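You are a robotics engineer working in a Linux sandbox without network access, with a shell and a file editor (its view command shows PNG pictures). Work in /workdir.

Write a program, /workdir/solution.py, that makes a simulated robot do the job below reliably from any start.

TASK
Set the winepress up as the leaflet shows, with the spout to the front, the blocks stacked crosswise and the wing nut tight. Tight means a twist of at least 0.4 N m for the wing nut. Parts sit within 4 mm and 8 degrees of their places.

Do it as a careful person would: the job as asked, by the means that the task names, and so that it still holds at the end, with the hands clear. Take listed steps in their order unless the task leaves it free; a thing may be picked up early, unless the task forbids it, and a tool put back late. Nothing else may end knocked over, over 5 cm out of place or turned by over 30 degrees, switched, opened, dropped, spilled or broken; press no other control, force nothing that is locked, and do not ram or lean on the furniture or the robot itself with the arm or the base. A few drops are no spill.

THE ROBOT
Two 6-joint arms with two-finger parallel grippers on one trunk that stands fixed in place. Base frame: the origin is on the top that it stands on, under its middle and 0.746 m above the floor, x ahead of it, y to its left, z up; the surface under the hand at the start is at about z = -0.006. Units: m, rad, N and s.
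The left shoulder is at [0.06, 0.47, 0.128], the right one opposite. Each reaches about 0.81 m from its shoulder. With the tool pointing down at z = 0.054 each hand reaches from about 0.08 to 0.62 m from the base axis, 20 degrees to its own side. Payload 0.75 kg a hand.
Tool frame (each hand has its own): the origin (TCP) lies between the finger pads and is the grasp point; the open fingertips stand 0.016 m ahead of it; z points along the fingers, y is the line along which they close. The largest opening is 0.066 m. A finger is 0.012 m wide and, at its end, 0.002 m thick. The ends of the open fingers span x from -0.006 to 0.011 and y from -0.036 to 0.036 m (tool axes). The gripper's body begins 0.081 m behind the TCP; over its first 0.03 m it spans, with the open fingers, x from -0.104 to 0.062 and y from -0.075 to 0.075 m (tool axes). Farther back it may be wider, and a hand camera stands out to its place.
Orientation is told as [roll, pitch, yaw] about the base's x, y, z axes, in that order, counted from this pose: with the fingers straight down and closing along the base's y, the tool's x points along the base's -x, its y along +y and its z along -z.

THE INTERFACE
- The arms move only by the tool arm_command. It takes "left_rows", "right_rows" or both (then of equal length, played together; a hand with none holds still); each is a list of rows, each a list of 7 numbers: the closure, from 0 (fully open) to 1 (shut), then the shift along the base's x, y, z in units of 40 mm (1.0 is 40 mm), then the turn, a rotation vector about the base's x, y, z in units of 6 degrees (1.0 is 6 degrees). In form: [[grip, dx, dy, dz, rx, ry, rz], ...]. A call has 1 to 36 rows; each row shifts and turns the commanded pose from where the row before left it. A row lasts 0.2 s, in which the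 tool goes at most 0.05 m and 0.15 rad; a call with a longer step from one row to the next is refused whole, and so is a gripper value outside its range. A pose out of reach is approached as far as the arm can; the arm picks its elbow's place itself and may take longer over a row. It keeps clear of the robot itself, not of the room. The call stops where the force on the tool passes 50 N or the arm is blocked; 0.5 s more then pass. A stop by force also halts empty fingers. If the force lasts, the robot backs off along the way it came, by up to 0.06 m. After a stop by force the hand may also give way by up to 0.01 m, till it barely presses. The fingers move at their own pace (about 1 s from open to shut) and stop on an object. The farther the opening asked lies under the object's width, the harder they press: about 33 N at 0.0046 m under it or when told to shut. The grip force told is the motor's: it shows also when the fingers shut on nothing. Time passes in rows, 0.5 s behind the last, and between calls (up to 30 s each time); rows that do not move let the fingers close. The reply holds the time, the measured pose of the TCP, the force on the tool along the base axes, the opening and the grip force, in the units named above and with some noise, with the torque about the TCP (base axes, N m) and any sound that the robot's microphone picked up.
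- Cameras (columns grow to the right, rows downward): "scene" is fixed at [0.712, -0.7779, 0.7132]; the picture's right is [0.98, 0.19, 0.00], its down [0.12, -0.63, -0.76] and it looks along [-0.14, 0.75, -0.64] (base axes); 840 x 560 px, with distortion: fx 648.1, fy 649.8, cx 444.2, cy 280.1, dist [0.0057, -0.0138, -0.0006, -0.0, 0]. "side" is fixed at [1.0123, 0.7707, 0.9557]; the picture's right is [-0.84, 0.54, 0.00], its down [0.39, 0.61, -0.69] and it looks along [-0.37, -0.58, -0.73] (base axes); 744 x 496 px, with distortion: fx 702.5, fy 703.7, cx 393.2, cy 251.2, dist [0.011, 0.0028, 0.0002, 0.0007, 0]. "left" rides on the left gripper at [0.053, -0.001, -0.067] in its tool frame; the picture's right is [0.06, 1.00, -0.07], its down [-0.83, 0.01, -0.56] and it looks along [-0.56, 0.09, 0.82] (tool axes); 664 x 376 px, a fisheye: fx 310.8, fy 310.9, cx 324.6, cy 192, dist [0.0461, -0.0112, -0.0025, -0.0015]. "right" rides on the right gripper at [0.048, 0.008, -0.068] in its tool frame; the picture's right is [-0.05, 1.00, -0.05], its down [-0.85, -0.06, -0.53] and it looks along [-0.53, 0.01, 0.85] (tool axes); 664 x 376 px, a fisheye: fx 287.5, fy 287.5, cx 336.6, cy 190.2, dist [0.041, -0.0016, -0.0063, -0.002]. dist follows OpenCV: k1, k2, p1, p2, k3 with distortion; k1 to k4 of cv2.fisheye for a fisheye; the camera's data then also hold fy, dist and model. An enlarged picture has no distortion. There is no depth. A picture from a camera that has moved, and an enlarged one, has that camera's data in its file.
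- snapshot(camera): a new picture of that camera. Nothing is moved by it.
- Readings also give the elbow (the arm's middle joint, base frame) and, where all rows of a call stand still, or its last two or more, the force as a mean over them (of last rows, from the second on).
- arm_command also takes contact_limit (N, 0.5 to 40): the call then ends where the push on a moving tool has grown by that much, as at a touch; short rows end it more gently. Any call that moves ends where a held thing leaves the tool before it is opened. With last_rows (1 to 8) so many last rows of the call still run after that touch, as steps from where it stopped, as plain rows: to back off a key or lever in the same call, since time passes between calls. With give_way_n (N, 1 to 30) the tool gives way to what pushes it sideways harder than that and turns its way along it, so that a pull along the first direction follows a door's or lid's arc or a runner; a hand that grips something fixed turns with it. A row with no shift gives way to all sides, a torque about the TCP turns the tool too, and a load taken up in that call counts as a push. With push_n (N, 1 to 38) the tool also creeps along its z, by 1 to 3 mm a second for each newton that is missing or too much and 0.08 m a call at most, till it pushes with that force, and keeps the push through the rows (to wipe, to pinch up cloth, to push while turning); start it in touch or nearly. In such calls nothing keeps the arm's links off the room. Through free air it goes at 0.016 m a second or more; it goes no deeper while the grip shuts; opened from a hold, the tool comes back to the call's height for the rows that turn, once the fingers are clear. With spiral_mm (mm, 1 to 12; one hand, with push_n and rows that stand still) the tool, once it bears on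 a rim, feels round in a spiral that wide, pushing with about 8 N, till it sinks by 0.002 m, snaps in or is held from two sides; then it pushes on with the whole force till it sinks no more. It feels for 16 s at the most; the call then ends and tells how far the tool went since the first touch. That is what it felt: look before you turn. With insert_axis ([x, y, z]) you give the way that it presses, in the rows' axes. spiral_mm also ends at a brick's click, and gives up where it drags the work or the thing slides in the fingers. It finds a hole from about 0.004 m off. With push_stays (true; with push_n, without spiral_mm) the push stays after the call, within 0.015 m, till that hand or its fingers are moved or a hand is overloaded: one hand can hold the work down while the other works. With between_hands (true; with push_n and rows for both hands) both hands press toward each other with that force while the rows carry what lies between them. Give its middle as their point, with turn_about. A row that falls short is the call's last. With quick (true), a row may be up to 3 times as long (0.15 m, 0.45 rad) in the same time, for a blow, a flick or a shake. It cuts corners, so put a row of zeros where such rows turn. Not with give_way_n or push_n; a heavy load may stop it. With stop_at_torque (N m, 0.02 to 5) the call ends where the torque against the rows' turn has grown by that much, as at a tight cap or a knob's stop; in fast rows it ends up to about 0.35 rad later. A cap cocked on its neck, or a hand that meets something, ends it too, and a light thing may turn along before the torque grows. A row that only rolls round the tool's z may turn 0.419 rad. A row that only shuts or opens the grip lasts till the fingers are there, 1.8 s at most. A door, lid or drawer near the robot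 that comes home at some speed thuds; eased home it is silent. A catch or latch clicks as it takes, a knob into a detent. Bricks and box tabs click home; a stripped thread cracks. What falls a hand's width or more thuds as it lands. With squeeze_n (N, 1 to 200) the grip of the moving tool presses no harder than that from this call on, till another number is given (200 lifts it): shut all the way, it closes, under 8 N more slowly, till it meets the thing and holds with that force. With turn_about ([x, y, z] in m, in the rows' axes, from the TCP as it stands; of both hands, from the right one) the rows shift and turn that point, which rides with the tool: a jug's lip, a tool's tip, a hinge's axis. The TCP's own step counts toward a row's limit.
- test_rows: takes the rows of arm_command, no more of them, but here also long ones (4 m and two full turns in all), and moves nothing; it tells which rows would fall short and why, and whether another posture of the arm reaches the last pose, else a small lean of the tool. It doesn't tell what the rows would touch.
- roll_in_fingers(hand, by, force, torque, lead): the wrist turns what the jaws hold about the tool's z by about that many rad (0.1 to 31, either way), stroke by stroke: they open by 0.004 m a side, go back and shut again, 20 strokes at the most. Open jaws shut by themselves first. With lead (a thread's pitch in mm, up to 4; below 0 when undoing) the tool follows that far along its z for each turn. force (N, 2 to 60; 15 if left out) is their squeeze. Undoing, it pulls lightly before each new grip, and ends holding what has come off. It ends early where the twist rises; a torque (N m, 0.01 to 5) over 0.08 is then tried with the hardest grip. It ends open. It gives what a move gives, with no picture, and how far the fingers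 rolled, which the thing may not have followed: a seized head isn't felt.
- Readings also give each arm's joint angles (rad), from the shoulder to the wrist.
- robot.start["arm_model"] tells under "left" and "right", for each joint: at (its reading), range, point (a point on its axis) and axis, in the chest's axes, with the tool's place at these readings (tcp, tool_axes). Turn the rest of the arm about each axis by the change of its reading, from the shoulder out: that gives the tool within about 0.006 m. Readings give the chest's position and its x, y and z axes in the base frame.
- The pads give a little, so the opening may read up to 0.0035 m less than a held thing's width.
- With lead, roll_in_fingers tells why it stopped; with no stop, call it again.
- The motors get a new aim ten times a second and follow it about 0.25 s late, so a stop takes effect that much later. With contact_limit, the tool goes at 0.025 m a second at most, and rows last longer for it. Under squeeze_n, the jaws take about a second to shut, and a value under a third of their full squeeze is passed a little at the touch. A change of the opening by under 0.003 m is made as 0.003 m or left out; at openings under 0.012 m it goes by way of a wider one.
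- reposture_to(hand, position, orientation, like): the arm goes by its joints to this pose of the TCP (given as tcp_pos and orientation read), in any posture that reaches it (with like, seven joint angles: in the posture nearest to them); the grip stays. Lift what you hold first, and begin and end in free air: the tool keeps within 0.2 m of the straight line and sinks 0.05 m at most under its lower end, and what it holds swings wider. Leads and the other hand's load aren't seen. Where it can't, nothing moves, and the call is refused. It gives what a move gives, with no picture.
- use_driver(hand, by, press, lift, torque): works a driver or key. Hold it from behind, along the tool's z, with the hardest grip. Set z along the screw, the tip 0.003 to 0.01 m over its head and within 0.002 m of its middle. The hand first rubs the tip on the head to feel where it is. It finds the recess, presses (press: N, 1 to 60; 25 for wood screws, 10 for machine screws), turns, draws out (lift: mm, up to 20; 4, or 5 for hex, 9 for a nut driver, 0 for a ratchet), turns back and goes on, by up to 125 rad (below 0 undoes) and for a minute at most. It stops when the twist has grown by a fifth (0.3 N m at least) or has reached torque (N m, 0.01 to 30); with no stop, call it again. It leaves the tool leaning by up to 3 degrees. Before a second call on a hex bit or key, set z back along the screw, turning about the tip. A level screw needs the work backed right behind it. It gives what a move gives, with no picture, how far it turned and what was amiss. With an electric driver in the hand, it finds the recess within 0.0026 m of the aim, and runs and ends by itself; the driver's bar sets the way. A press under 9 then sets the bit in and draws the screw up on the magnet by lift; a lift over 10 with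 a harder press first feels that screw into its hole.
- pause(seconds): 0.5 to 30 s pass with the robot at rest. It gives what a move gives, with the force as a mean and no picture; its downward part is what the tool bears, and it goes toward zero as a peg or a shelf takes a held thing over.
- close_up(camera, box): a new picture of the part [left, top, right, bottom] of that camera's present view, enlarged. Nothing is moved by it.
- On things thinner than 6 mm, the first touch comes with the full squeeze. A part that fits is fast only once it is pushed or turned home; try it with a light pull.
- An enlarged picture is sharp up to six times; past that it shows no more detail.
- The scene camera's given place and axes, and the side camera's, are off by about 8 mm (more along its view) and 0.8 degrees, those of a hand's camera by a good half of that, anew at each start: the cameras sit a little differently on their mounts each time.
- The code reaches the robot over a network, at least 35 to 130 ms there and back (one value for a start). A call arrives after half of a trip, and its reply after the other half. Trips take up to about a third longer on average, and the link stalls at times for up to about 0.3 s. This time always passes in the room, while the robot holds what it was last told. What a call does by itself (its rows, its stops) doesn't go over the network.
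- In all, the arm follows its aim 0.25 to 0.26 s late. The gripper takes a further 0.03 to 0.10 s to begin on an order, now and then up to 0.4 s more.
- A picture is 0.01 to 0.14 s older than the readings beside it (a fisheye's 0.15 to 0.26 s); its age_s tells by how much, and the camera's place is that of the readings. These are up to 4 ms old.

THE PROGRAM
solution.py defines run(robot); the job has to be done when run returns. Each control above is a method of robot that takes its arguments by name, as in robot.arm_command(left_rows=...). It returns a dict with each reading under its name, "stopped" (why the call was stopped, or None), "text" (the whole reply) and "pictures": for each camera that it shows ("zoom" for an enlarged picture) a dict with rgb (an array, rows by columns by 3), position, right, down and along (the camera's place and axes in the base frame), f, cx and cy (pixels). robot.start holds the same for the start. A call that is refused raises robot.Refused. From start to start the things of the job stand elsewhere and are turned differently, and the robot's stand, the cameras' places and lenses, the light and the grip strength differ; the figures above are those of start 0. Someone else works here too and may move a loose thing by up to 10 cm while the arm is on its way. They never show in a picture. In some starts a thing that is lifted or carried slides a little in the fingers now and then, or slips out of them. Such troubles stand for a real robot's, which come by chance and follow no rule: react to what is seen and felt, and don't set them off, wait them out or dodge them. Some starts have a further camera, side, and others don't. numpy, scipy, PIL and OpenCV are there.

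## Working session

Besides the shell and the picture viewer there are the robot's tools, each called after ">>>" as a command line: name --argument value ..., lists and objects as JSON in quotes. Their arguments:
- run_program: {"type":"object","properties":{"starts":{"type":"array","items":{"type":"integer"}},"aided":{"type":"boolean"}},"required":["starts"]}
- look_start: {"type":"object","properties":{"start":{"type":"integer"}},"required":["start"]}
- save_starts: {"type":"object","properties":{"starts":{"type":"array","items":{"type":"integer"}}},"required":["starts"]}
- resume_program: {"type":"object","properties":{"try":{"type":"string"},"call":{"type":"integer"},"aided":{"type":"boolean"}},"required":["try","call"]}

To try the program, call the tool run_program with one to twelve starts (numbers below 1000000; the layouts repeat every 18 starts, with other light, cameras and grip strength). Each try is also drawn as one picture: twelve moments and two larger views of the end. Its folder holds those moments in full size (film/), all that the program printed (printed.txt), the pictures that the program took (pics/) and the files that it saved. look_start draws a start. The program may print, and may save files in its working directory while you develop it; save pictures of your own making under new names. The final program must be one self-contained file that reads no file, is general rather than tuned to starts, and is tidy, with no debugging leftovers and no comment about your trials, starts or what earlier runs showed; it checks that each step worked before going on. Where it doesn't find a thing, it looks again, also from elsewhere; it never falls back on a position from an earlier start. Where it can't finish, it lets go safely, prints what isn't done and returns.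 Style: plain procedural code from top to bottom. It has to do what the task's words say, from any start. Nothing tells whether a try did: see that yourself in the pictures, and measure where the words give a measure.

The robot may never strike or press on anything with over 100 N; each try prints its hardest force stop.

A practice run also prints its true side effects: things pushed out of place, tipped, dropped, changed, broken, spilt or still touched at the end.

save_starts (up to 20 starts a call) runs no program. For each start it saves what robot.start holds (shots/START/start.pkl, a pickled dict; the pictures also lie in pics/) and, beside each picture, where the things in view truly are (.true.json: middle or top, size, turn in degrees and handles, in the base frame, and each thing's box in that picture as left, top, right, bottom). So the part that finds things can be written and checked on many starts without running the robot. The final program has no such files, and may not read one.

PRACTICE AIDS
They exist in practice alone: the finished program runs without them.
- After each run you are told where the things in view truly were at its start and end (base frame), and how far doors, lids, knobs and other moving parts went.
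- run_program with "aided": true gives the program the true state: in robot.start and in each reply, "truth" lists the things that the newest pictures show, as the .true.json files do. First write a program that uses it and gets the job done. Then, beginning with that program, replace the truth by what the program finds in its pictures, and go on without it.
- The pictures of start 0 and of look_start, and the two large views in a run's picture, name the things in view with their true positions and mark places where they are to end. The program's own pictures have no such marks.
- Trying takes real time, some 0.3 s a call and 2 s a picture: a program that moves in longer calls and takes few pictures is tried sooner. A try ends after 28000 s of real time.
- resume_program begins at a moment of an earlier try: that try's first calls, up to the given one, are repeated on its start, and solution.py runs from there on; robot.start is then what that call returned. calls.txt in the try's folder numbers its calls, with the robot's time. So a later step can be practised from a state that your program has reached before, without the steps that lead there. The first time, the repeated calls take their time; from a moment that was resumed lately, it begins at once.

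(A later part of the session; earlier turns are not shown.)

>>> resume_program --try "024_start30" --call 787 --aided true

```text
start 30: the program ran to its end; ended at 1480 s after 76 calls; force stops 0; side effects: cider board is still touched; cider stand is still touched; picture: runs/025_start30/film.png
truly, at the start (base frame, m): winepress stand middle [0.554, -0.023, 0.11], turned -107.0 degrees; juice pan middle [0.403, -0.363, 0.02], turned 12.0 degrees; pulp basket middle [0.451, 0.172, 0.043], turned -88.0 degrees; half moon board middle [0.631, -0.229, 0.021], turned 155.0 degrees; half moon board middle [0.58, -0.422, 0.017], turned -29.0 degrees; press block middle [0.615, 0.153, 0.017], turned 11.0 degrees; press block middle [0.565, 0.229, 0.017], turned 5.0 degrees; press block middle [0.576, 0.267, 0.017], turned 4.0 degrees; press block middle [0.571, 0.322, 0.017], turned 147.0 degrees; pressure plate middle [0.445, 0.368, 0.018], turned 158.0 degrees; wing nut middle [0.641, -0.127, 0.023], turned 120.0 degrees; yellow t-shirt middle [0.382, 0.719, 0.027], its own corners (two of the hem, then the upper outer ends) [[0.46, 0.73, -0.003], [0.389, 0.716, -0.003], [0.325, 0.813, -0.004], [0.442, 0.646, -0.004]], the middle of its top edge [0.297, 0.735, 0.0], 21% lying open; winepress leaflet middle [0.2, -0.045, 0.128], turned 89.0 degrees; winepress work board middle [0.526, -0.003, 0.001], turned 94.0 degrees
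truly, at the end (base frame, m): winepress stand middle [0.504, -0.024, 0.11], turned -124.0 degrees; juice pan middle [0.478, -0.006, 0.053], turned -122.0 degrees; pulp basket middle [0.488, -0.012, 0.079], turned 60.0 degrees; half moon board middle [0.475, -0.033, 0.112], turned -124.0 degrees; half moon board middle [0.503, 0.007, 0.112], turned 56.0 degrees; press block middle [0.472, 0.0, 0.136], turned -124.0 degrees; press block middle [0.506, -0.024, 0.136], turned -124.0 degrees; press block middle [0.479, -0.03, 0.155], turned -34.0 degrees; press block middle [0.501, 0.004, 0.155], turned 146.0 degrees; pressure plate middle [0.489, -0.014, 0.175], turned 49.0 degrees; wing nut middle [0.489, -0.014, 0.202], turned 140.0 degrees; winepress work board middle [0.526, -0.003, 0.001], turned 94.0 degrees; winepress leaflet middle [0.2, -0.045, 0.128], turned 89.0 degrees
the nut does not show on the spindle
FAILED Trouble("out of the right arm's reach")
```

```bash
cd /workdir; W=170 ./lg 025_start30 0 900 'twist|nut turned|shut|STEP|PRINT|look' | sed 's/0\././g; s/| stand true.*//' | cut -c1-150; tail -12 runs/025_start30/log.txt | cut -c1-150; ls runs | tail -3
```

```text
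c787 STEP tighten
c790 look right b1:67 b4:68 plate:59 nut:63 stand:68 
c799 shut right .0263
c800 twist -.03 [.3, -6.16, .07, -.21, -.55, -.01] [.24, -.19, .31, -.83, -.45, 1.43] [-.19, .51, .25] .0263
c801 look left stand:61 pan:48 basket:45 m1:28 m2:35 b1:33 b2:44 b3:49 b4:49 plate:61 nut:40 
c802 twist -.08 [.11, -4.5, .89, -.1, -.55, .08] [.25, -.13, .21, -.92, -.33, 1.53] [-.29, .45, .25] .0263
c803 look left stand:62 pan:49 basket:46 m1:26 m2:35 b1:33 b2:46 b3:51 b4:50 plate:62 nut:55 
c804 twist .03 [.34, -5.09, .85, -.18, -.45, .05] [.26, -.07, .12, -.98, -.19, 1.6] [-.19, .44, .22] .0263
c805 look left stand:65 pan:51 basket:46 m1:26 m2:34 b1:34 b2:45 b3:51 b4:48 plate:61 nut:65 
c806 twist .09 [.51, -1.64, .25, -.19, .41, .13] [.26, -.02, .02, -1.01, -.04, 1.63] [.43, -.13, .32] .0263
c807 look left stand:62 pan:49 basket:46 m1:23 m2:36 b1:33 b2:46 b3:51 b4:46 plate:62 nut:52 
c808 twist .10 [.5, 3.47, .03, .02, .17, .27] [.26, .04, -.07, -1.01, .1, 1.62] [.09, -.1, .34] .0263
c809 look left stand:61 pan:51 basket:46 m1:24 m2:35 b1:33 b2:48 b3:51 b4:43 plate:61 nut:40 
c810 twist .16 [.75, 1.86, -1.71, -.08, .31, .18] [.26, .1, -.16, -.96, .25, 1.57] [.24, -.09, .34] .0263
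c811 look left stand:62 pan:53 basket:46 m1:24 m2:36 b1:33 b2:48 b3:50 b4:44 plate:62 nut:30 
c812 twist .44 [.92, 2.62, -1.59, -.16, .54, .21] [.25, .16, -.26, -.89, .38, 1.49] [.42, -.14, .5] .0263
c813 look left stand:61 pan:53 basket:47 m1:27 m2:36 b1:32 b2:48 b3:51 b4:44 plate:61 nut:23 
c814 twist .66 [.58, 3.49, -1.65, -.11, .4, .36] [.24, .22, -.36, -.79, .5, 1.38] [.22, -.05, .59] .0263
c815 look left stand:60 pan:53 basket:47 m1:30 m2:35 b1:31 b2:48 b3:52 b4:45 plate:60 nut:19 
c819 look left stand:72 basket:67 m1:57 m2:55 b1:47 b2:63 b3:70 b4:63 plate:72 nut:54 
c819 nut turned 26 of 40 gap -.62 yaw 5 standtilt .24 [(.202, -174.0, 0)] [(.11, -111.0, 0)] pa(-0,-0 y2) ba(-0,-1 y-176) mo(-1,0 y180) mo(1,-0 y-0) b
c822 look right stand:55 pan:52 basket:50 m1:35 m2:34 b1:43 b2:35 b3:45 b4:49 plate:55 nut:54 
c824 look left b1:36 b2:62 b3:53 b4:55 plate:64 nut:62 stand:64 
c832 shut left .0268
c833 twist .65 [.97, -5.91, .08, -.22, -.95, .16] [.28, -.26, .45, -1.04, -.71, 1.54] [.7, .16, .81] .0268
c834 look right stand:57 pan:45 basket:45 m1:34 m2:33 b1:44 b2:31 b3:40 b4:57 plate:52 nut:23 
c835 twist .64 [1.38, -4.31, .73, -.33, -.63, .15] [.3, -.19, .32, -1.25, -.55, 1.78] [.56, -.07, .77] .0268
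c836 look right stand:54 pan:50 basket:45 m1:35 m2:34 b1:43 b2:33 b3:45 b4:50 plate:54 nut:20 
c837 twist .63 [1.64, -3.38, 1.0, -.38, -.37, .09] [.31, -.12, .19, -1.45, -.36, 1.98] [.46, -.19, .66] .0268
c838 look right stand:54 pan:50 basket:47 m1:37 m2:37 b1:41 b2:38 b3:46 b4:48 plate:54 nut:19 
c839 twist .92 [1.09, -2.78, .86, -.37, .15, .3] [.31, -.04, .07, -1.57, -.15, 2.11] [.13, -.48, .96] .0268
c840 look right stand:53 pan:49 basket:49 m1:37 m2:30 b1:43 b2:41 b3:42 b4:49 plate:53 nut:22 
c841 twist .25 [-.33, 6.02, -.51, -.36, .1, .11] [.31, .03, -.04, -1.59, .08, 2.13] [.24, -.33, .62] .0268
c842 look right stand:53 pan:49 basket:53 m1:32 m2:19 b1:40 b2:47 b3:44 b4:45 plate:52 nut:22 
c843 twist .13 [-.89, .24, -4.13, -.58, .45, -.12] [.31, .1, -.16, -1.49, .3, 2.03] [.18, -.68, .57] .0268
c844 look right stand:54 pan:51 basket:43 m1:38 b1:45 b2:38 b3:35 b4:54 plate:46 nut:21 
c848 look right stand:67 pan:33 basket:67 m1:19 m2:24 b1:27 b2:55 b3:61 b4:49 plate:20 nut:25 
c849 look scene pan:70 basket:55 m1:49 m2:44 b1:54 b2:72 b3:63 b4:59 plate:67 nut:10 stand:72 
c850 look right stand:82 pan:82 basket:70 m1:48 m2:53 b1:67 b2:60 b3:63 b4:66 plate:70 nut:20 
c851 look scene stand:72 pan:69 basket:65 m1:51 m2:43 b1:57 b2:72 b3:64 b4:61 plate:70 nut:9 
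c851 PRINT the nut does not show on the spindle
c852 STEP drag (264.0, -124.0, [.504, -.024, .11], 0)
c855 look left stand:65 pan:56 basket:51 m1:31 m2:22 b1:32 b3:48 b4:44 plate:65 nut:25 
c857 look right stand:66 pan:66 basket:54 m1:45 b1:59 b2:46 b3:58 b4:54 
c863 shut right .0169
c863 PRINT FAILED Trouble("out of the right arm's reach")
         ~~~~^^^^^^^^^^^^
  File "solution.py", line 2190, in _run
    glide(h,frame(shift)@before,.005); d=difference(tool(h),before)*FLAT; release(h,'stand'); log('dragged',rel())
    ~~~~~^^^^^^^^^^^^^^^^^^^^^^^^^^^^
  File "solution.py", line 2100, in g
    r=f(*a,**k)
  File "solution.py", line 805, in glide
    raise Trouble(f"out of the {hand} arm's reach")
<run_path>.Trouble: out of the right arm's reach

c863 t1480 PRINT FAILED Trouble("out of the right arm's reach")
c863 t1480 END wall 2799
024_start33
024_start34
025_start30
```

```bash
cd /workdir && export OMP_NUM_THREADS=1 OPENBLAS_NUM_THREADS=1; python3 dev/tight.py 025_start30; W=120 ./lg 025_start30 788 834 'glide|travel|shut'; python3 dev/show.py raw cols=3 w=520 025_start30 824 834 844 848 849 851
```

```text
== 025_start30

right 0/0/0:-.0,-.01 5/0/0:-.1,.08 10/0/0:.0,.05 15/0/0:.1,.13 20/0/0:.1,.27 25/0/0:.2,.18 30/0/0:.4,.21 35/0/0:.7,.36 
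left 56/0/0:.7,.16 60/2/2:.6,.15 64/3/2:.6,.09 68/3/2:.9,.30 68/8/4:.2,.11 68/13/8t2:.1,-.12 
right
c789 travel right [-1.0 -3.8 10.2 1.4 -0.0 0.2]
c792 glide right [0.4 -1.0 5.1 0.3 -0.6 -0.0 ]
c793 glide right [0.0 -0.7 -1.0 -0.2 0.0 -0.0 ]
c794 glide right [-0.8 1.7 4.5 0.6 -0.0 -0.0 ]
c795 glide right [-1.9 2.4 1.0 0.3 0.0 0.1]
c796 glide right [-2.1 2.2 -0.2 0.2 0.1 0.2]
c797 glide right [-2.3 1.9 -0.7 -0.0 0.3 0.3]
c798 glide right [-2.4 1.7 -1.1 -0.3 0.2 0.1]
c799 shut right 0.0263
c818 glide right [-0.8 4.2 12.7 1.6 -1.3 -0.0 ]
c821 travel right [-5.4 -1.7 23.9 2.6 -0.4 -0.4]
c823 travel left [-0.4 -1.0 -8.8 0.7 -0.0 -0.1]
c826 glide left [-1.1 0.3 -3.3 0.1 0.4 0.2]
c827 glide left [-3.8 -3.6 5.1 -1.1 -0.3 -0.6]
c828 glide left [-4.0 -3.4 3.7 -0.3 -0.1 -0.4]
c829 glide left [-3.5 -3.4 0.4 0.0 -0.1 -0.3]
c830 glide left [-3.7 -3.2 -1.0 -0.1 0.1 -0.5]
c831 glide left [-3.8 -2.7 -1.1 -0.1 0.1 -0.3]
c832 shut left 0.0268
```

View /workdir/tmp/a.png

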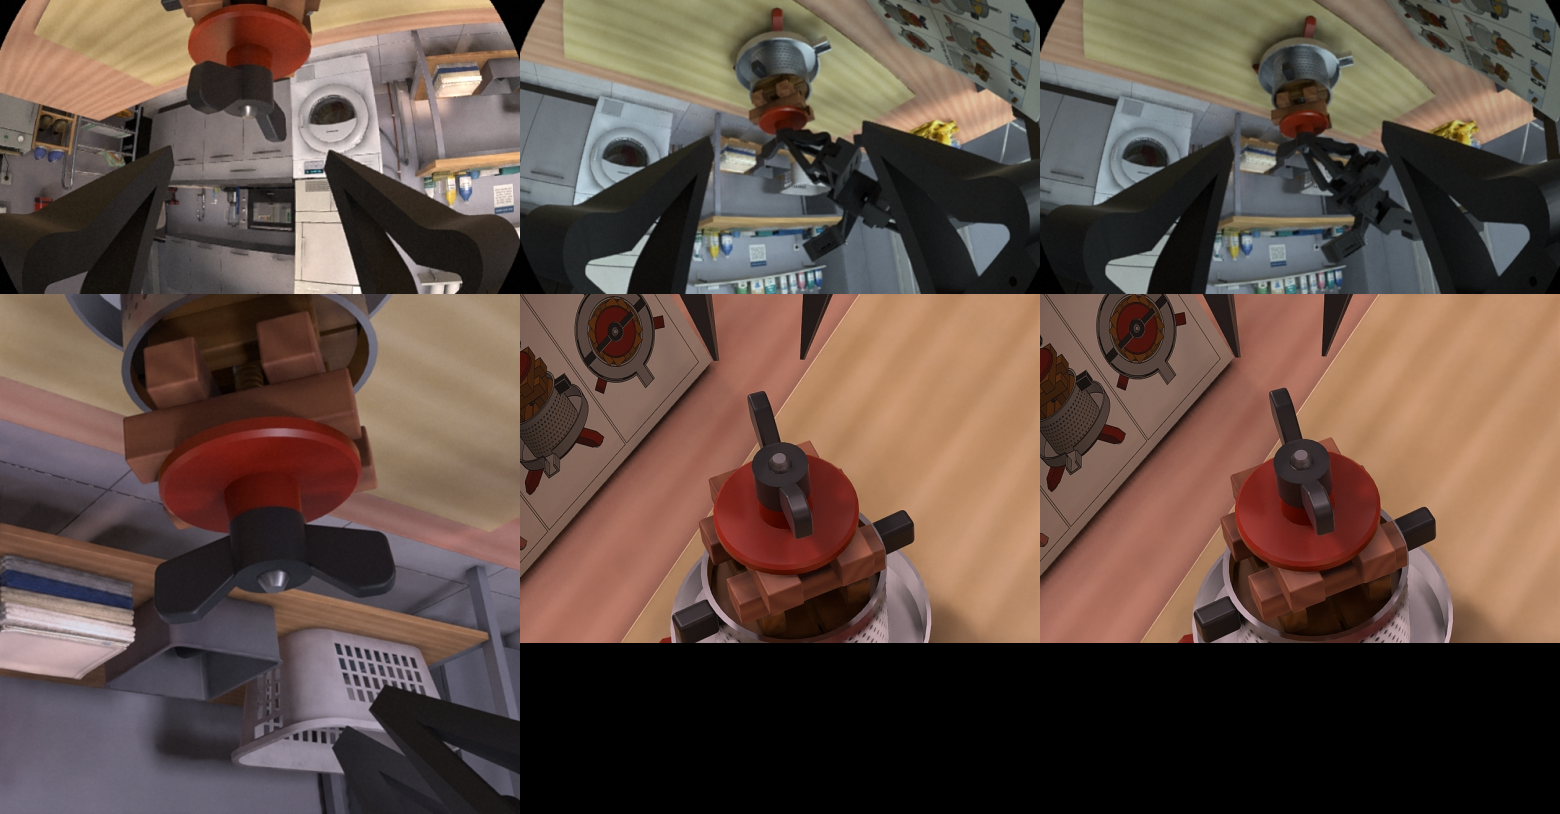

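```bash
cd /workdir && export OMP_NUM_THREADS=1 OPENBLAS_NUM_THREADS=1
cat > tmp/e5.py <<'E'
exec(open('dev/ed.py').read())
sub('"stand": [0.0116]}','"stand": [0.017]}')
sub('''    if what in ("plate", "stand"):
        return [(0, 0, 18 if what == "plate" else 50, a, 0) for a in around]
''','''    if what == "plate":
        return [(0, 0, 18, a, 0) for a in around]
    if what == "stand":
        return [(*swept((86, 10), np.array([a * DEG]))[0], a + 180, 0) for a in (90, 210, 330)]
''')
E
python3 tmp/e5.py; cat > tmp/t15.py <<'E'
exec(open('dev/off.py').read())
for n in (20,23,27,28,30,31,33):
    restore(f'024_start{n}','step_tighten'); o=[]
    shifts=np.array([(x,y,0) for x in np.arange(-.15,.151,.01) for y in np.arange(-.36,.361,.01)]); poses=frame(shifts)@place('stand')
    feet=apply(poses, swept((0.095 * scale(), 0), np.array([90, 210, 330]) * DEG)); on=over_board(feet,.012).all(1)
    level,costs=grips('stand'); tools=place('stand')@level; tree=obstacles('stand')
    for h in HANDS:
        ok=on&(norm((poses[:,:3,3]-SHOULDER[h])[:,:2])<.485)
        if not ok.any(): o.append(f'{h} none'); continue
        s=shifts[ok][norm(shifts[ok]).argmin()]
        al=strain(joints_for(h,frame(np.linspace(0,1,5)[:,None]*s)[:,None]@tools)).max(0); u=np.flatnonzero(np.isfinite(al))
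        tot=al[u]+grip_crowding('stand',place('stand'),h,tools[u],0,tree) if len(u) else []
        o.append(f"{h} {s[:2]} "+' '.join(f"[leg{i//9} off {np.degrees(np.arccos(unit(s)@unit((tools[i]@frame(PAD)-place('stand'))[:3,3]))):.0f} t{TILTS[i%9]/DEG:.0f} {t:.1f}]" for t,i in sorted(zip(tot,u)) if t==min(x for x,j in zip(tot,u) if j//9==i//9)))
    print(n,place('stand')[:2,3],*o)
E
python3 tmp/t15.py
```

```text
20 [0.47 0.06] left [-0.02  0.12] [leg2 off 21 t52 5.7] [leg0 off 100 t37 8.6] right [-0.01 -0.26] [leg0 off 68 t37 26.5]
23 [0.46 0.  ] left [-0.03  0.16] [leg0 off 80 t37 8.1] right [ 0.01 -0.22] [leg0 off 92 t37 24.3]
27 [ 0.45 -0.04] left [-0.03  0.18] [leg2 off 28 t52 4.6] right [ 0.   -0.14] [leg0 off 78 t37 8.8] [leg2 off 161 t-30 519.9]
28 [0.48 0.08] left [-0.03  0.12] [leg2 off 36 t52 4.0] [leg0 off 85 t37 7.8] right none
30 [ 0.48 -0.03] left [-0.03  0.22] [leg1 off 7 t52 6.5] right [ 0.01 -0.23] [leg2 off 54 t27 23.7]
31 [0.47 0.05] left [0.01 0.19] [leg0 off 15 t52 7.7] [leg1 off 107 t27 34.9] right [-0.02 -0.24] [leg1 off 72 t37 7.6]
33 [0.47 0.07] left [-0.02  0.12] [leg2 off 36 t52 4.1] [leg0 off 85 t37 7.1] right none
```

```bash
cd /workdir && ls && wc -l src/*
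```

```text
build.py
dev
lg
mont.py
pics
runs
shots
solution.py
src
start0
tmp
   150 src/a_geometry.py
   309 src/b_shapes.py
   261 src/c_vision.py
   233 src/e_motion.py
   190 src/f_plan.py
   174 src/g_search.py
   360 src/g_skills.py
   220 src/h_nut.py
   156 src/z_run.py
  2053 total
```

```bash
cd /workdir && cat src/h_nut.py
```

```text
# ---------------------------------------------------------------- the stand and the nut

FINGERTIP = np.array([0.003, 0, 0.011])
PITCH = 0.0017 / (2 * np.pi)
WING_LEAD = 17 * DEG
TIGHT = 0.4


def easiest_grip(name, motions):
    """The hand and grip that follow the longest run of these motions of a thing, and the length of that run."""
    level, costs = grips(name)
    tools, tree, found = place(name) @ level, obstacles(name), []
    for hand in HANDS:
        along = strain(joints_for(hand, motions[:, None] @ tools))
        runs = np.isfinite(along).cumprod(0).sum(0) * np.isfinite(strain(joints_for(hand, backed_off(tools))))
        usable = np.flatnonzero(runs > 1)
        if len(usable):
            total = costs[usable] + along[0, usable] + grip_crowding(name, place(name), hand, tools[usable], 0, tree) + 8 * (1 - runs[usable] / len(motions)) ** 2
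            found.append((total.min(), hand, level[usable[total.argmin()]], runs[usable[total.argmin()]]))
    if not found:
        raise Trouble(f"the {name} is out of reach")
    return min(found)[1:]


def wanted_shift():
    """How to slide the stand over the board so that both arms reach over its spindle, the one with the basket best."""
    shifts = np.array([(x, y, 0) for x in np.linspace(-0.12, 0.12, 25) for y in np.linspace(-0.12, 0.12, 25) if np.hypot(x, y) < 0.125])
    poses, tree = frame(shifts) @ place("stand"), obstacles("stand")
    near, far = [norm((poses[:, :3, 3] - shoulder)[:, :2]) for shoulder in sorted(SHOULDER.values(), key=lambda at: norm(at - middle_of("basket")))]
    cost = 2 * np.maximum(near - 0.58, 0) + np.maximum(far - 0.625, 0) + 0.3 * norm(shifts) + 0.015 * (norm(shifts) > 0.001)
    outline = np.vstack([skin("stand")[:300], swept((0.085, 0.05), np.arange(0, 6.3, 0.15))])
    free = np.min([tree.query(apply(frame(shifts * part) @ place("stand"), outline), distance_upper_bound=0.05)[0].min(1) for part in (0.5, 1)], 0)
    feet = apply(poses, swept((0.095 * scale(), 0), np.array([90, 210, 330]) * DEG))
    return shifts[(cost + 3 * np.maximum(0.03 - free, 0) + ~over_board(feet, 0.012).all(1)).argmin()]


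def shut_in(name, shift):
    """Whether a block would be much harder to take once the stand is shifted and bears the pan and the basket."""
    poses, present = aside(name, place("stand")[:3, 3] + shift), saved()
    now = best_plan(name, inverse(place("stand")) @ poses)[0]
    state["belief"]["stand"] = frame(shift) @ place("stand")
    for part in known(("pan", "basket")):
        state["belief"][part] = on_stand(places(part)[0][0])
    later = best_plan(name, inverse(place("stand")) @ poses)[0]
    state.update(present)
    return later > now + 2


def draw_stand_near():
    """Slides the stand to where both arms reach over it, after moving a block that it would shut in there."""
    shift = wanted_shift()
    for name in sorted(known(BLOCKS), key=lambda name: (not carrier(name), from_spindle(name)))[:1]:
        if carrier(name) or shut_in(name, shift):
            move_aside(name, place("stand")[:3, 3] + shift)
    if norm(shift) > 0.001:
        hand, grip, _ = easiest_grip("stand", frame(np.linspace(0, 1, 4)[:, None] * shift))
        stand_by(other(hand), [raised(place("stand") @ grip, height) for height in (0, 0.1)])
        grasp("stand", hand, grip)
        before = tool(hand)
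        glide(hand, frame(shift) @ before, 0.005)
        state["belief"]["stand"] = nudged(place("stand"), difference(tool(hand), before) * FLAT)
        release(hand, "stand")
        loosen(["stand"], 0.004 * SLID)
        loosen(known(("board", "stand", *PARTS)), [0.003, 0.003, 0, 0, 0, 0.004])
        if not sees("stand", hand, other(hand), "scene"):
            raise Trouble("the stand is not where it was drawn to")


def cranking(stance, angles, height=0.0):
    """Tool poses that put the shut fingertips on the circle of the nut's wings, at these azimuths.

    A stance is the azimuth that the fingers point to, their tilt, and how much more they tilt on the far side.
    """
    (azimuth, tilt, more), angles = stance, np.array(angles)
    tips = place("nut")[:3, 3] + swept((0.035 * scale(), 0.026 * scale() + height), angles)
    return frame(tips) @ pointing(azimuth, tilt + more * np.cos(angles - azimuth)) @ frame(-FINGERTIP)


def crank_choices(hand, angles):
    """The cost, the hand and the stance for each way of leading the fingertips through these azimuths."""
    tree, choices = obstacles("nut"), []
    for tilt, more in ((25, 0), (33, 0), (41, 0), (48, 0), (46, 6), (50, 6), (53, 6), (56, 7), (59, 7)):
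        stance = bearing(hand, place("nut")[:3, 3]), tilt * DEG, more * DEG
        joints = joints_for(hand, cranking(stance, angles))
        if np.isfinite(strain(joints, 0.5)).all():
            choices.append(((strain(joints, 0.5) + 3 * crowding(hand, joints, 0, tree)).max() + (tilt + more) / 40, hand, stance))
    return choices


def ready_to_crank(hand, stance, angles):
    """Brings the shut fingertips over the first of these azimuths."""
    stand_by(other(hand), cranking(stance, angles))
    open_to(hand, FULL_OPENING)
    travel(hand, backed_off(cranking(stance, angles)[0]))
    find_again("nut", hand)
    open_to(hand, 0)


def crank(hand, stance, start, end):
    """Leads the fingertips round from one azimuth to another, and a little way back."""
    angles = np.linspace(start, end, int(abs(end - start) / (9 * DEG)) + 2)[1:]
    drive(hand, joints_for(hand, cranking(stance, [*angles, *(end + np.sign(start - end) * np.arange(5, 30, 5) * DEG)])))


def step_over(hand, stance, angle):
    """Lifts the fingertips over the wings and sets them down at this azimuth."""
    above = cranking(stance, [angle], 0.028)[0]
    corners = joints_for(hand, np.array([lifted(hand, tool(hand), above[2, 3] - tool(hand)[2, 3]), above]))
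    drive(hand, route(hand, [read_joints(hand), *corners], 0.012))
    settle(hand, cranking(stance, [angle])[0], 0.004, 0.003)


def points_nut():
    """Pushes the lying nut round until a wing points at the nearer shoulder. Tells whether there was a need and a way."""
    hand = min(HANDS, key=lambda hand: norm(place("nut")[:3, 3] - SHOULDER[hand]))
    near = bearing(hand, place("nut")[:3, 3]) + np.pi
    off = wrapped(heading(place("nut")) - near, np.pi)
    ways = []
    for turning in (off, off - np.sign(off) * np.pi):
        angles = near + np.sign(turning) * np.linspace(abs(turning) + 42 * DEG, WING_LEAD, 8)
        ways += [(cost + abs(turning), stance, angles, turning) for cost, _, stance in crank_choices(hand, angles) if cost < 6]
    if abs(off) < 25 * DEG or not ways:
        return False
    _, stance, angles, turning = min(ways, key=lambda way: way[0])
    ready_to_crank(hand, stance, angles)
    step_over(hand, stance, angles[0])
    crank(hand, stance, angles[0], angles[-1])
    glide(hand, backed_off(tool(hand)))
    state["belief"]["nut"] = best_turned("nut", place("nut"), views_of("nut", hand, "scene"))
    loosen(["nut"], [0.005, 0.005, 0, 0, 0, 0.2])
    find_again("nut", hand)
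    return True


def nut_gap():
    return (inverse(place("plate")) @ place("nut"))[2, 3] - 0.023 * scale()


def follow_nut(turned, *cameras):
    """Finds the nut's wings after it was turned clockwise by so much at the most. Gives how far it did turn."""
    before, turns = place("nut"), np.arange(max(turned - 150 * DEG, -6 * DEG), turned + 24 * DEG, 6 * DEG)
    poses = nudged(before, -turns[:, None] * [0, 0, PITCH, 0, 0, 1])
    for view in filter(None, (picture(camera, middle_of("nut"), 0.09) for camera in 2 * cameras)):
        best = np.argmax([agreement(view, "nut", pose, 0.002) for pose in poses])
        state["belief"]["nut"] = poses[best]
        loosen(["nut"], [0.0002, 0.0002, 0.0001, 0.004, 0.004, 0.1])
        loosen(stack(), [0.0007, 0.0007, 0, 0.002, 0.002, 0.01])
        if learn(view).get("nut", 0) >= GOOD_MATCH:
            return turns[best] + wrapped(heading(poses[best]) - heading(place("nut")))
    raise Trouble("the nut does not show on the spindle")


def screw_down():
    """Spins the nut down to the plate. The fingertips only push its wings outward, since pulling would hook them."""
    far = {hand: bearing(hand, place("nut")[:3, 3]) for hand in HANDS}
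    arc = np.linspace(250, 15, 8) * DEG
    choices = [choice for hand in HANDS for choice in crank_choices(hand, far[hand] + arc)]
    if not choices:
        raise Trouble("the nut is out of reach")
    _, hand, stance = min(choices, key=lambda choice: choice[0])
    ready_to_crank(hand, stance, far[hand] + arc)
    tip = -np.inf
    for _ in range(50):
        wing = far[hand] + 20 * DEG + (heading(place("nut")) - far[hand] - 20 * DEG) % np.pi
        if wing > tip:
            tip = wing + WING_LEAD + 28 * DEG
            step_over(hand, stance, tip)
        stroke = min(max((nut_gap() - 0.0004) / PITCH, 30 * DEG), wing - far[hand] + 5 * DEG)
        crank(hand, stance, tip, wing + WING_LEAD - stroke)
        tip = wing + WING_LEAD - stroke + 25 * DEG
        if follow_nut(stroke, other(hand), "scene") < 10 * DEG:
            break
    glide(hand, backed_off(tool(hand)))
    sees("nut", hand, other(hand), "scene")


def twist_on(hand, onward):
    """The clockwise torque that the hand gives beyond the joints' friction, while they turn this way."""
    backward, forward = torque_bounds(hand, read_joints(hand))
    return (motor_torques(hand) - np.where(onward > 0, forward, backward)) @ onward


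def twisting(turns):
    """The hand and the grip on the nut's hub for a stroke through these turns. It is the one in which friction hides the torque least."""
    azimuths, tilts = np.meshgrid(np.r_[-35:36:5, 145:216:5] * DEG, np.arange(0, 62, 3) * DEG)
    level, choices = frame(0.013 * scale() * Z) @ pointing(azimuths.ravel(), tilts.ravel()) @ frame(-PAD), []
    for hand in HANDS:
        joints = joints_for(hand, place("nut") @ turns[:, None] @ level)
        costs = strain(joints, 0.5).max(0) + 25 * np.nan_to_num(norm(np.abs(np.diff(joints, axis=0)).sum(0) * TORQUE_NOISE))
        choices.append((costs.min(), hand, level[costs.argmin()]))
    if np.isinf(min(choices)[0]):
        raise Trouble("the nut is out of reach")
    return min(choices)[1:]


def tighten():
    """Twists the nut by its hub until the whole press turns along, and checks the torque that this takes."""
    turns = about(Z, -5 * DEG * np.arange(9))
    for _ in range(8):
        hand, grip = twisting(turns)
        stand_by(other(hand), place("nut") @ turns @ grip)
        grasp("nut", hand, grip)
        pivot = frame(place("nut")[:3, 3])
        path, headings, twists = joints_for(hand, pivot @ turns @ inverse(pivot) @ tool(hand)), [heading(place("stand"))] * 3, []
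        for last, joints in zip(path, path[1:]):
            drive(hand, np.linspace(last, joints, 3)[1:])
            twists.append(twist_on(hand, (joints - last) / (5 * DEG)))
            loosen(stack(), [0.003, 0.003, 0, 0.003, 0.003, 0.05])
            learn(picture(other(hand)))
            headings.append(heading(place("stand")))
            along = wrapped(headings[-4] - headings[-1]) > 9 * DEG
            if along:
                break
        release(hand, "nut")
        follow_nut(5 * DEG * len(twists), other(hand), "scene")
        if along and np.median(twists[-3:]) > 1.25 * TIGHT:
            return
    raise Trouble("the nut does not take the torque that makes it tight")
```

```bash
cd /workdir && cat src/z_run.py
```

```text
# ---------------------------------------------------------------- the job

# For each round of looking: how far ahead and how far to its own side each hand goes.
OVERVIEWS = (((0.39, 0.17), (0.39, 0.42)), ((0.42, 0.29), (0.41, 0.54)), ((0.35, 0.1), (0.33, 0.35)))
JOB = {"pan": "the pan", "basket": "the basket", "moon": "the half moons", "lower": "the lower blocks",
       "upper": "the upper blocks", "plate": "the plate", "nut": "the wing nut"}


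def overviews(spots):
    """Pictures of the board from above, taken by the free hands."""
    views = []
    for hand in HANDS:
        for ahead, aside in spots:
            pose = frame((ahead, np.sign(SHOULDER[hand][1]) * aside, 0.28)) @ pointing(0, 4 * DEG)
            if not held(hand) and arms_apart(hand, joints_for(hand, pose)[None], read_joints(other(hand))) > 0.05:
                travel(hand, pose)
                open_to(hand, FULL_OPENING)
                views.append(picture(hand))
    return views


def find_things(near, far):
    """Finds what is missing. The things that show best from far serve to tell where the near pictures were taken."""
    present, first = state["reply"], not known(["stand"])
    for what in ("stand", "basket", "pan", "block") if first else ():
        discover(what, far, 0.55)
    for view in near:
        note(view["reply"])
        learn(view)
    for name in known(PARTS) if first else ():
        del state["belief"][name]
    for what in SEARCHES:
        discover(what, near + far, SURE_MATCH)
    note(present)


def survey():
    """Looks over the table, from other places each round, until all things are found."""
    for spots in OVERVIEWS:
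        if len(known()) == len(THINGS):
            return
        near = overviews(spots)
        far = list(filter(None, [picture("scene", np.array([0.5, aside, 0.02]), 0.22) for aside in (-0.3, 0, 0.3)]))
        find_things(near, far)
        if known(["stand"]) and len(known(THINGS[:2])) < 2:
            views = [picture("scene")] + near
            for hand in HANDS:
                stand_by(hand, [tool(other(hand))])
                views.append(picture(hand))
            present = state["reply"]
            find_board(views[1:] + far)
            find_leaflet(views)
            note(present)
    for name in THINGS[2::-1]:
        if not known([name]):
            raise Trouble(f"the {name} is not to be found")


def find_front():
    """Turns the stand's axes so that the FRONT label lies along -y. Where two gaps have no label, it is in the third."""
    seen = [np.full(3, np.nan)]
    for swing in (0, 15, 30):
        for hand in HANDS:
            stand_by(hand, [tool(other(hand))], swing * DEG)
        views = filter(None, [picture(camera, middle_of("stand"), 0.12) for camera in (*HANDS, "scene")])
        views = [view for view in views if learn(view).get("stand", 0) >= GOOD_MATCH]
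        check_places(HANDS[0])
        check_turn("stand", views)
        seen += [paleness(view) for view in views]
        pale = np.ma.median(np.ma.masked_invalid(seen), 0).filled(1.35)
        if pale.max() - np.median(pale) > 0.12:
            state["belief"]["stand"] = place("stand") @ about(Z, pale.argmax() * 120 * DEG)
            return
    raise Trouble("the stand's front does not show")


def let_fall(name):
    """Supposes that a part which has left the fingers lies on whatever was below it."""
    hand_over(name, None)
    tree = obstacles(name, "stand")
    while clearance(apply(place(name), skin(name)), tree, 0.003).min() > 0.0015:
        state["belief"][name] = raised(place(name), -0.0015)
    loosen([name], JUMP, middle_of(name))


def recover():
    """After a mishap: frees the hands, and finds what is no longer where it was."""
    for hand in HANDS:
        name = held(hand)
        if name and holds(hand, name):
            continue
        if name:
            let_fall(name)
        if state["closure"][hand] == 1:
            open_to(hand, reading(hand, "finger_gap") + 0.012)
        if least_room(hand, read_joints(hand)[None], FULL_OPENING, obstacles())[0] < 0.006:
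            glide(hand, backed_off(tool(hand)))
        if name and not sees(name, hand, other(hand), "scene"):
            del state["belief"][name]
    survey()


def attempt(step, *arguments):
    """Does a step. After a mishap it puts things in order and tries again, a few times."""
    for count in range(7):
        try:
            if count:
                recover()
            return step(*arguments)
        except (Trouble, state["robot"].Refused) as trouble:
            reason = str(trouble)
            print(f"Mishap: {reason}.")
    raise Trouble(reason)


def withdraw():
    for name in known([held(hand) for hand in HANDS]):
        move_aside(name, place("stand")[:3, 3])
    for hand in HANDS if known(["stand"]) else ():
        stand_by(hand, [tool(other(hand))])


def left_undone(tight):
    """Looks at the press once more. Gives what is not as the leaflet shows."""
    if state["seats"]:
        for name in state["seats"]:
            loosen([name], 0.001 * SLID)
        follow([name for name in stack() if name in LOOSE_FITS], views_of("stand", *HANDS, "scene", radius=0.2))
    state["seats"] = {name: seat for name, seat in state["seats"].items() if name == "nut" or sits(name, seat[1], 0.004, 8 * DEG)}
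    return [f"{what} in place" for step, what in JOB.items() if vacant(step)] + ([] if tight else ["the wing nut tight"])


def run(robot):
    begin(robot)
    for hand in HANDS:
        fit(prepared(state["lenses"][hand], hand), fingers(hand))
    tight = False
    try:
        attempt(survey)
        attempt(draw_stand_near)
        attempt(find_front)
        for step, what in JOB.items():
            attempt(fill, step)
            if vacant(step):
                raise Trouble(f"{what} will not sit right")
        attempt(screw_down)
        attempt(tighten)
        tight = True
    except Trouble as trouble:
        print(f"Giving up: {trouble}.")
    try:
        attempt(withdraw)
    except Trouble as trouble:
        print(f"The hands are not clear: {trouble}.")
    undone = left_undone(tight)
    print(f"Not done: {', '.join(undone)}." if undone else "The winepress is set up and its wing nut is tight.")
```

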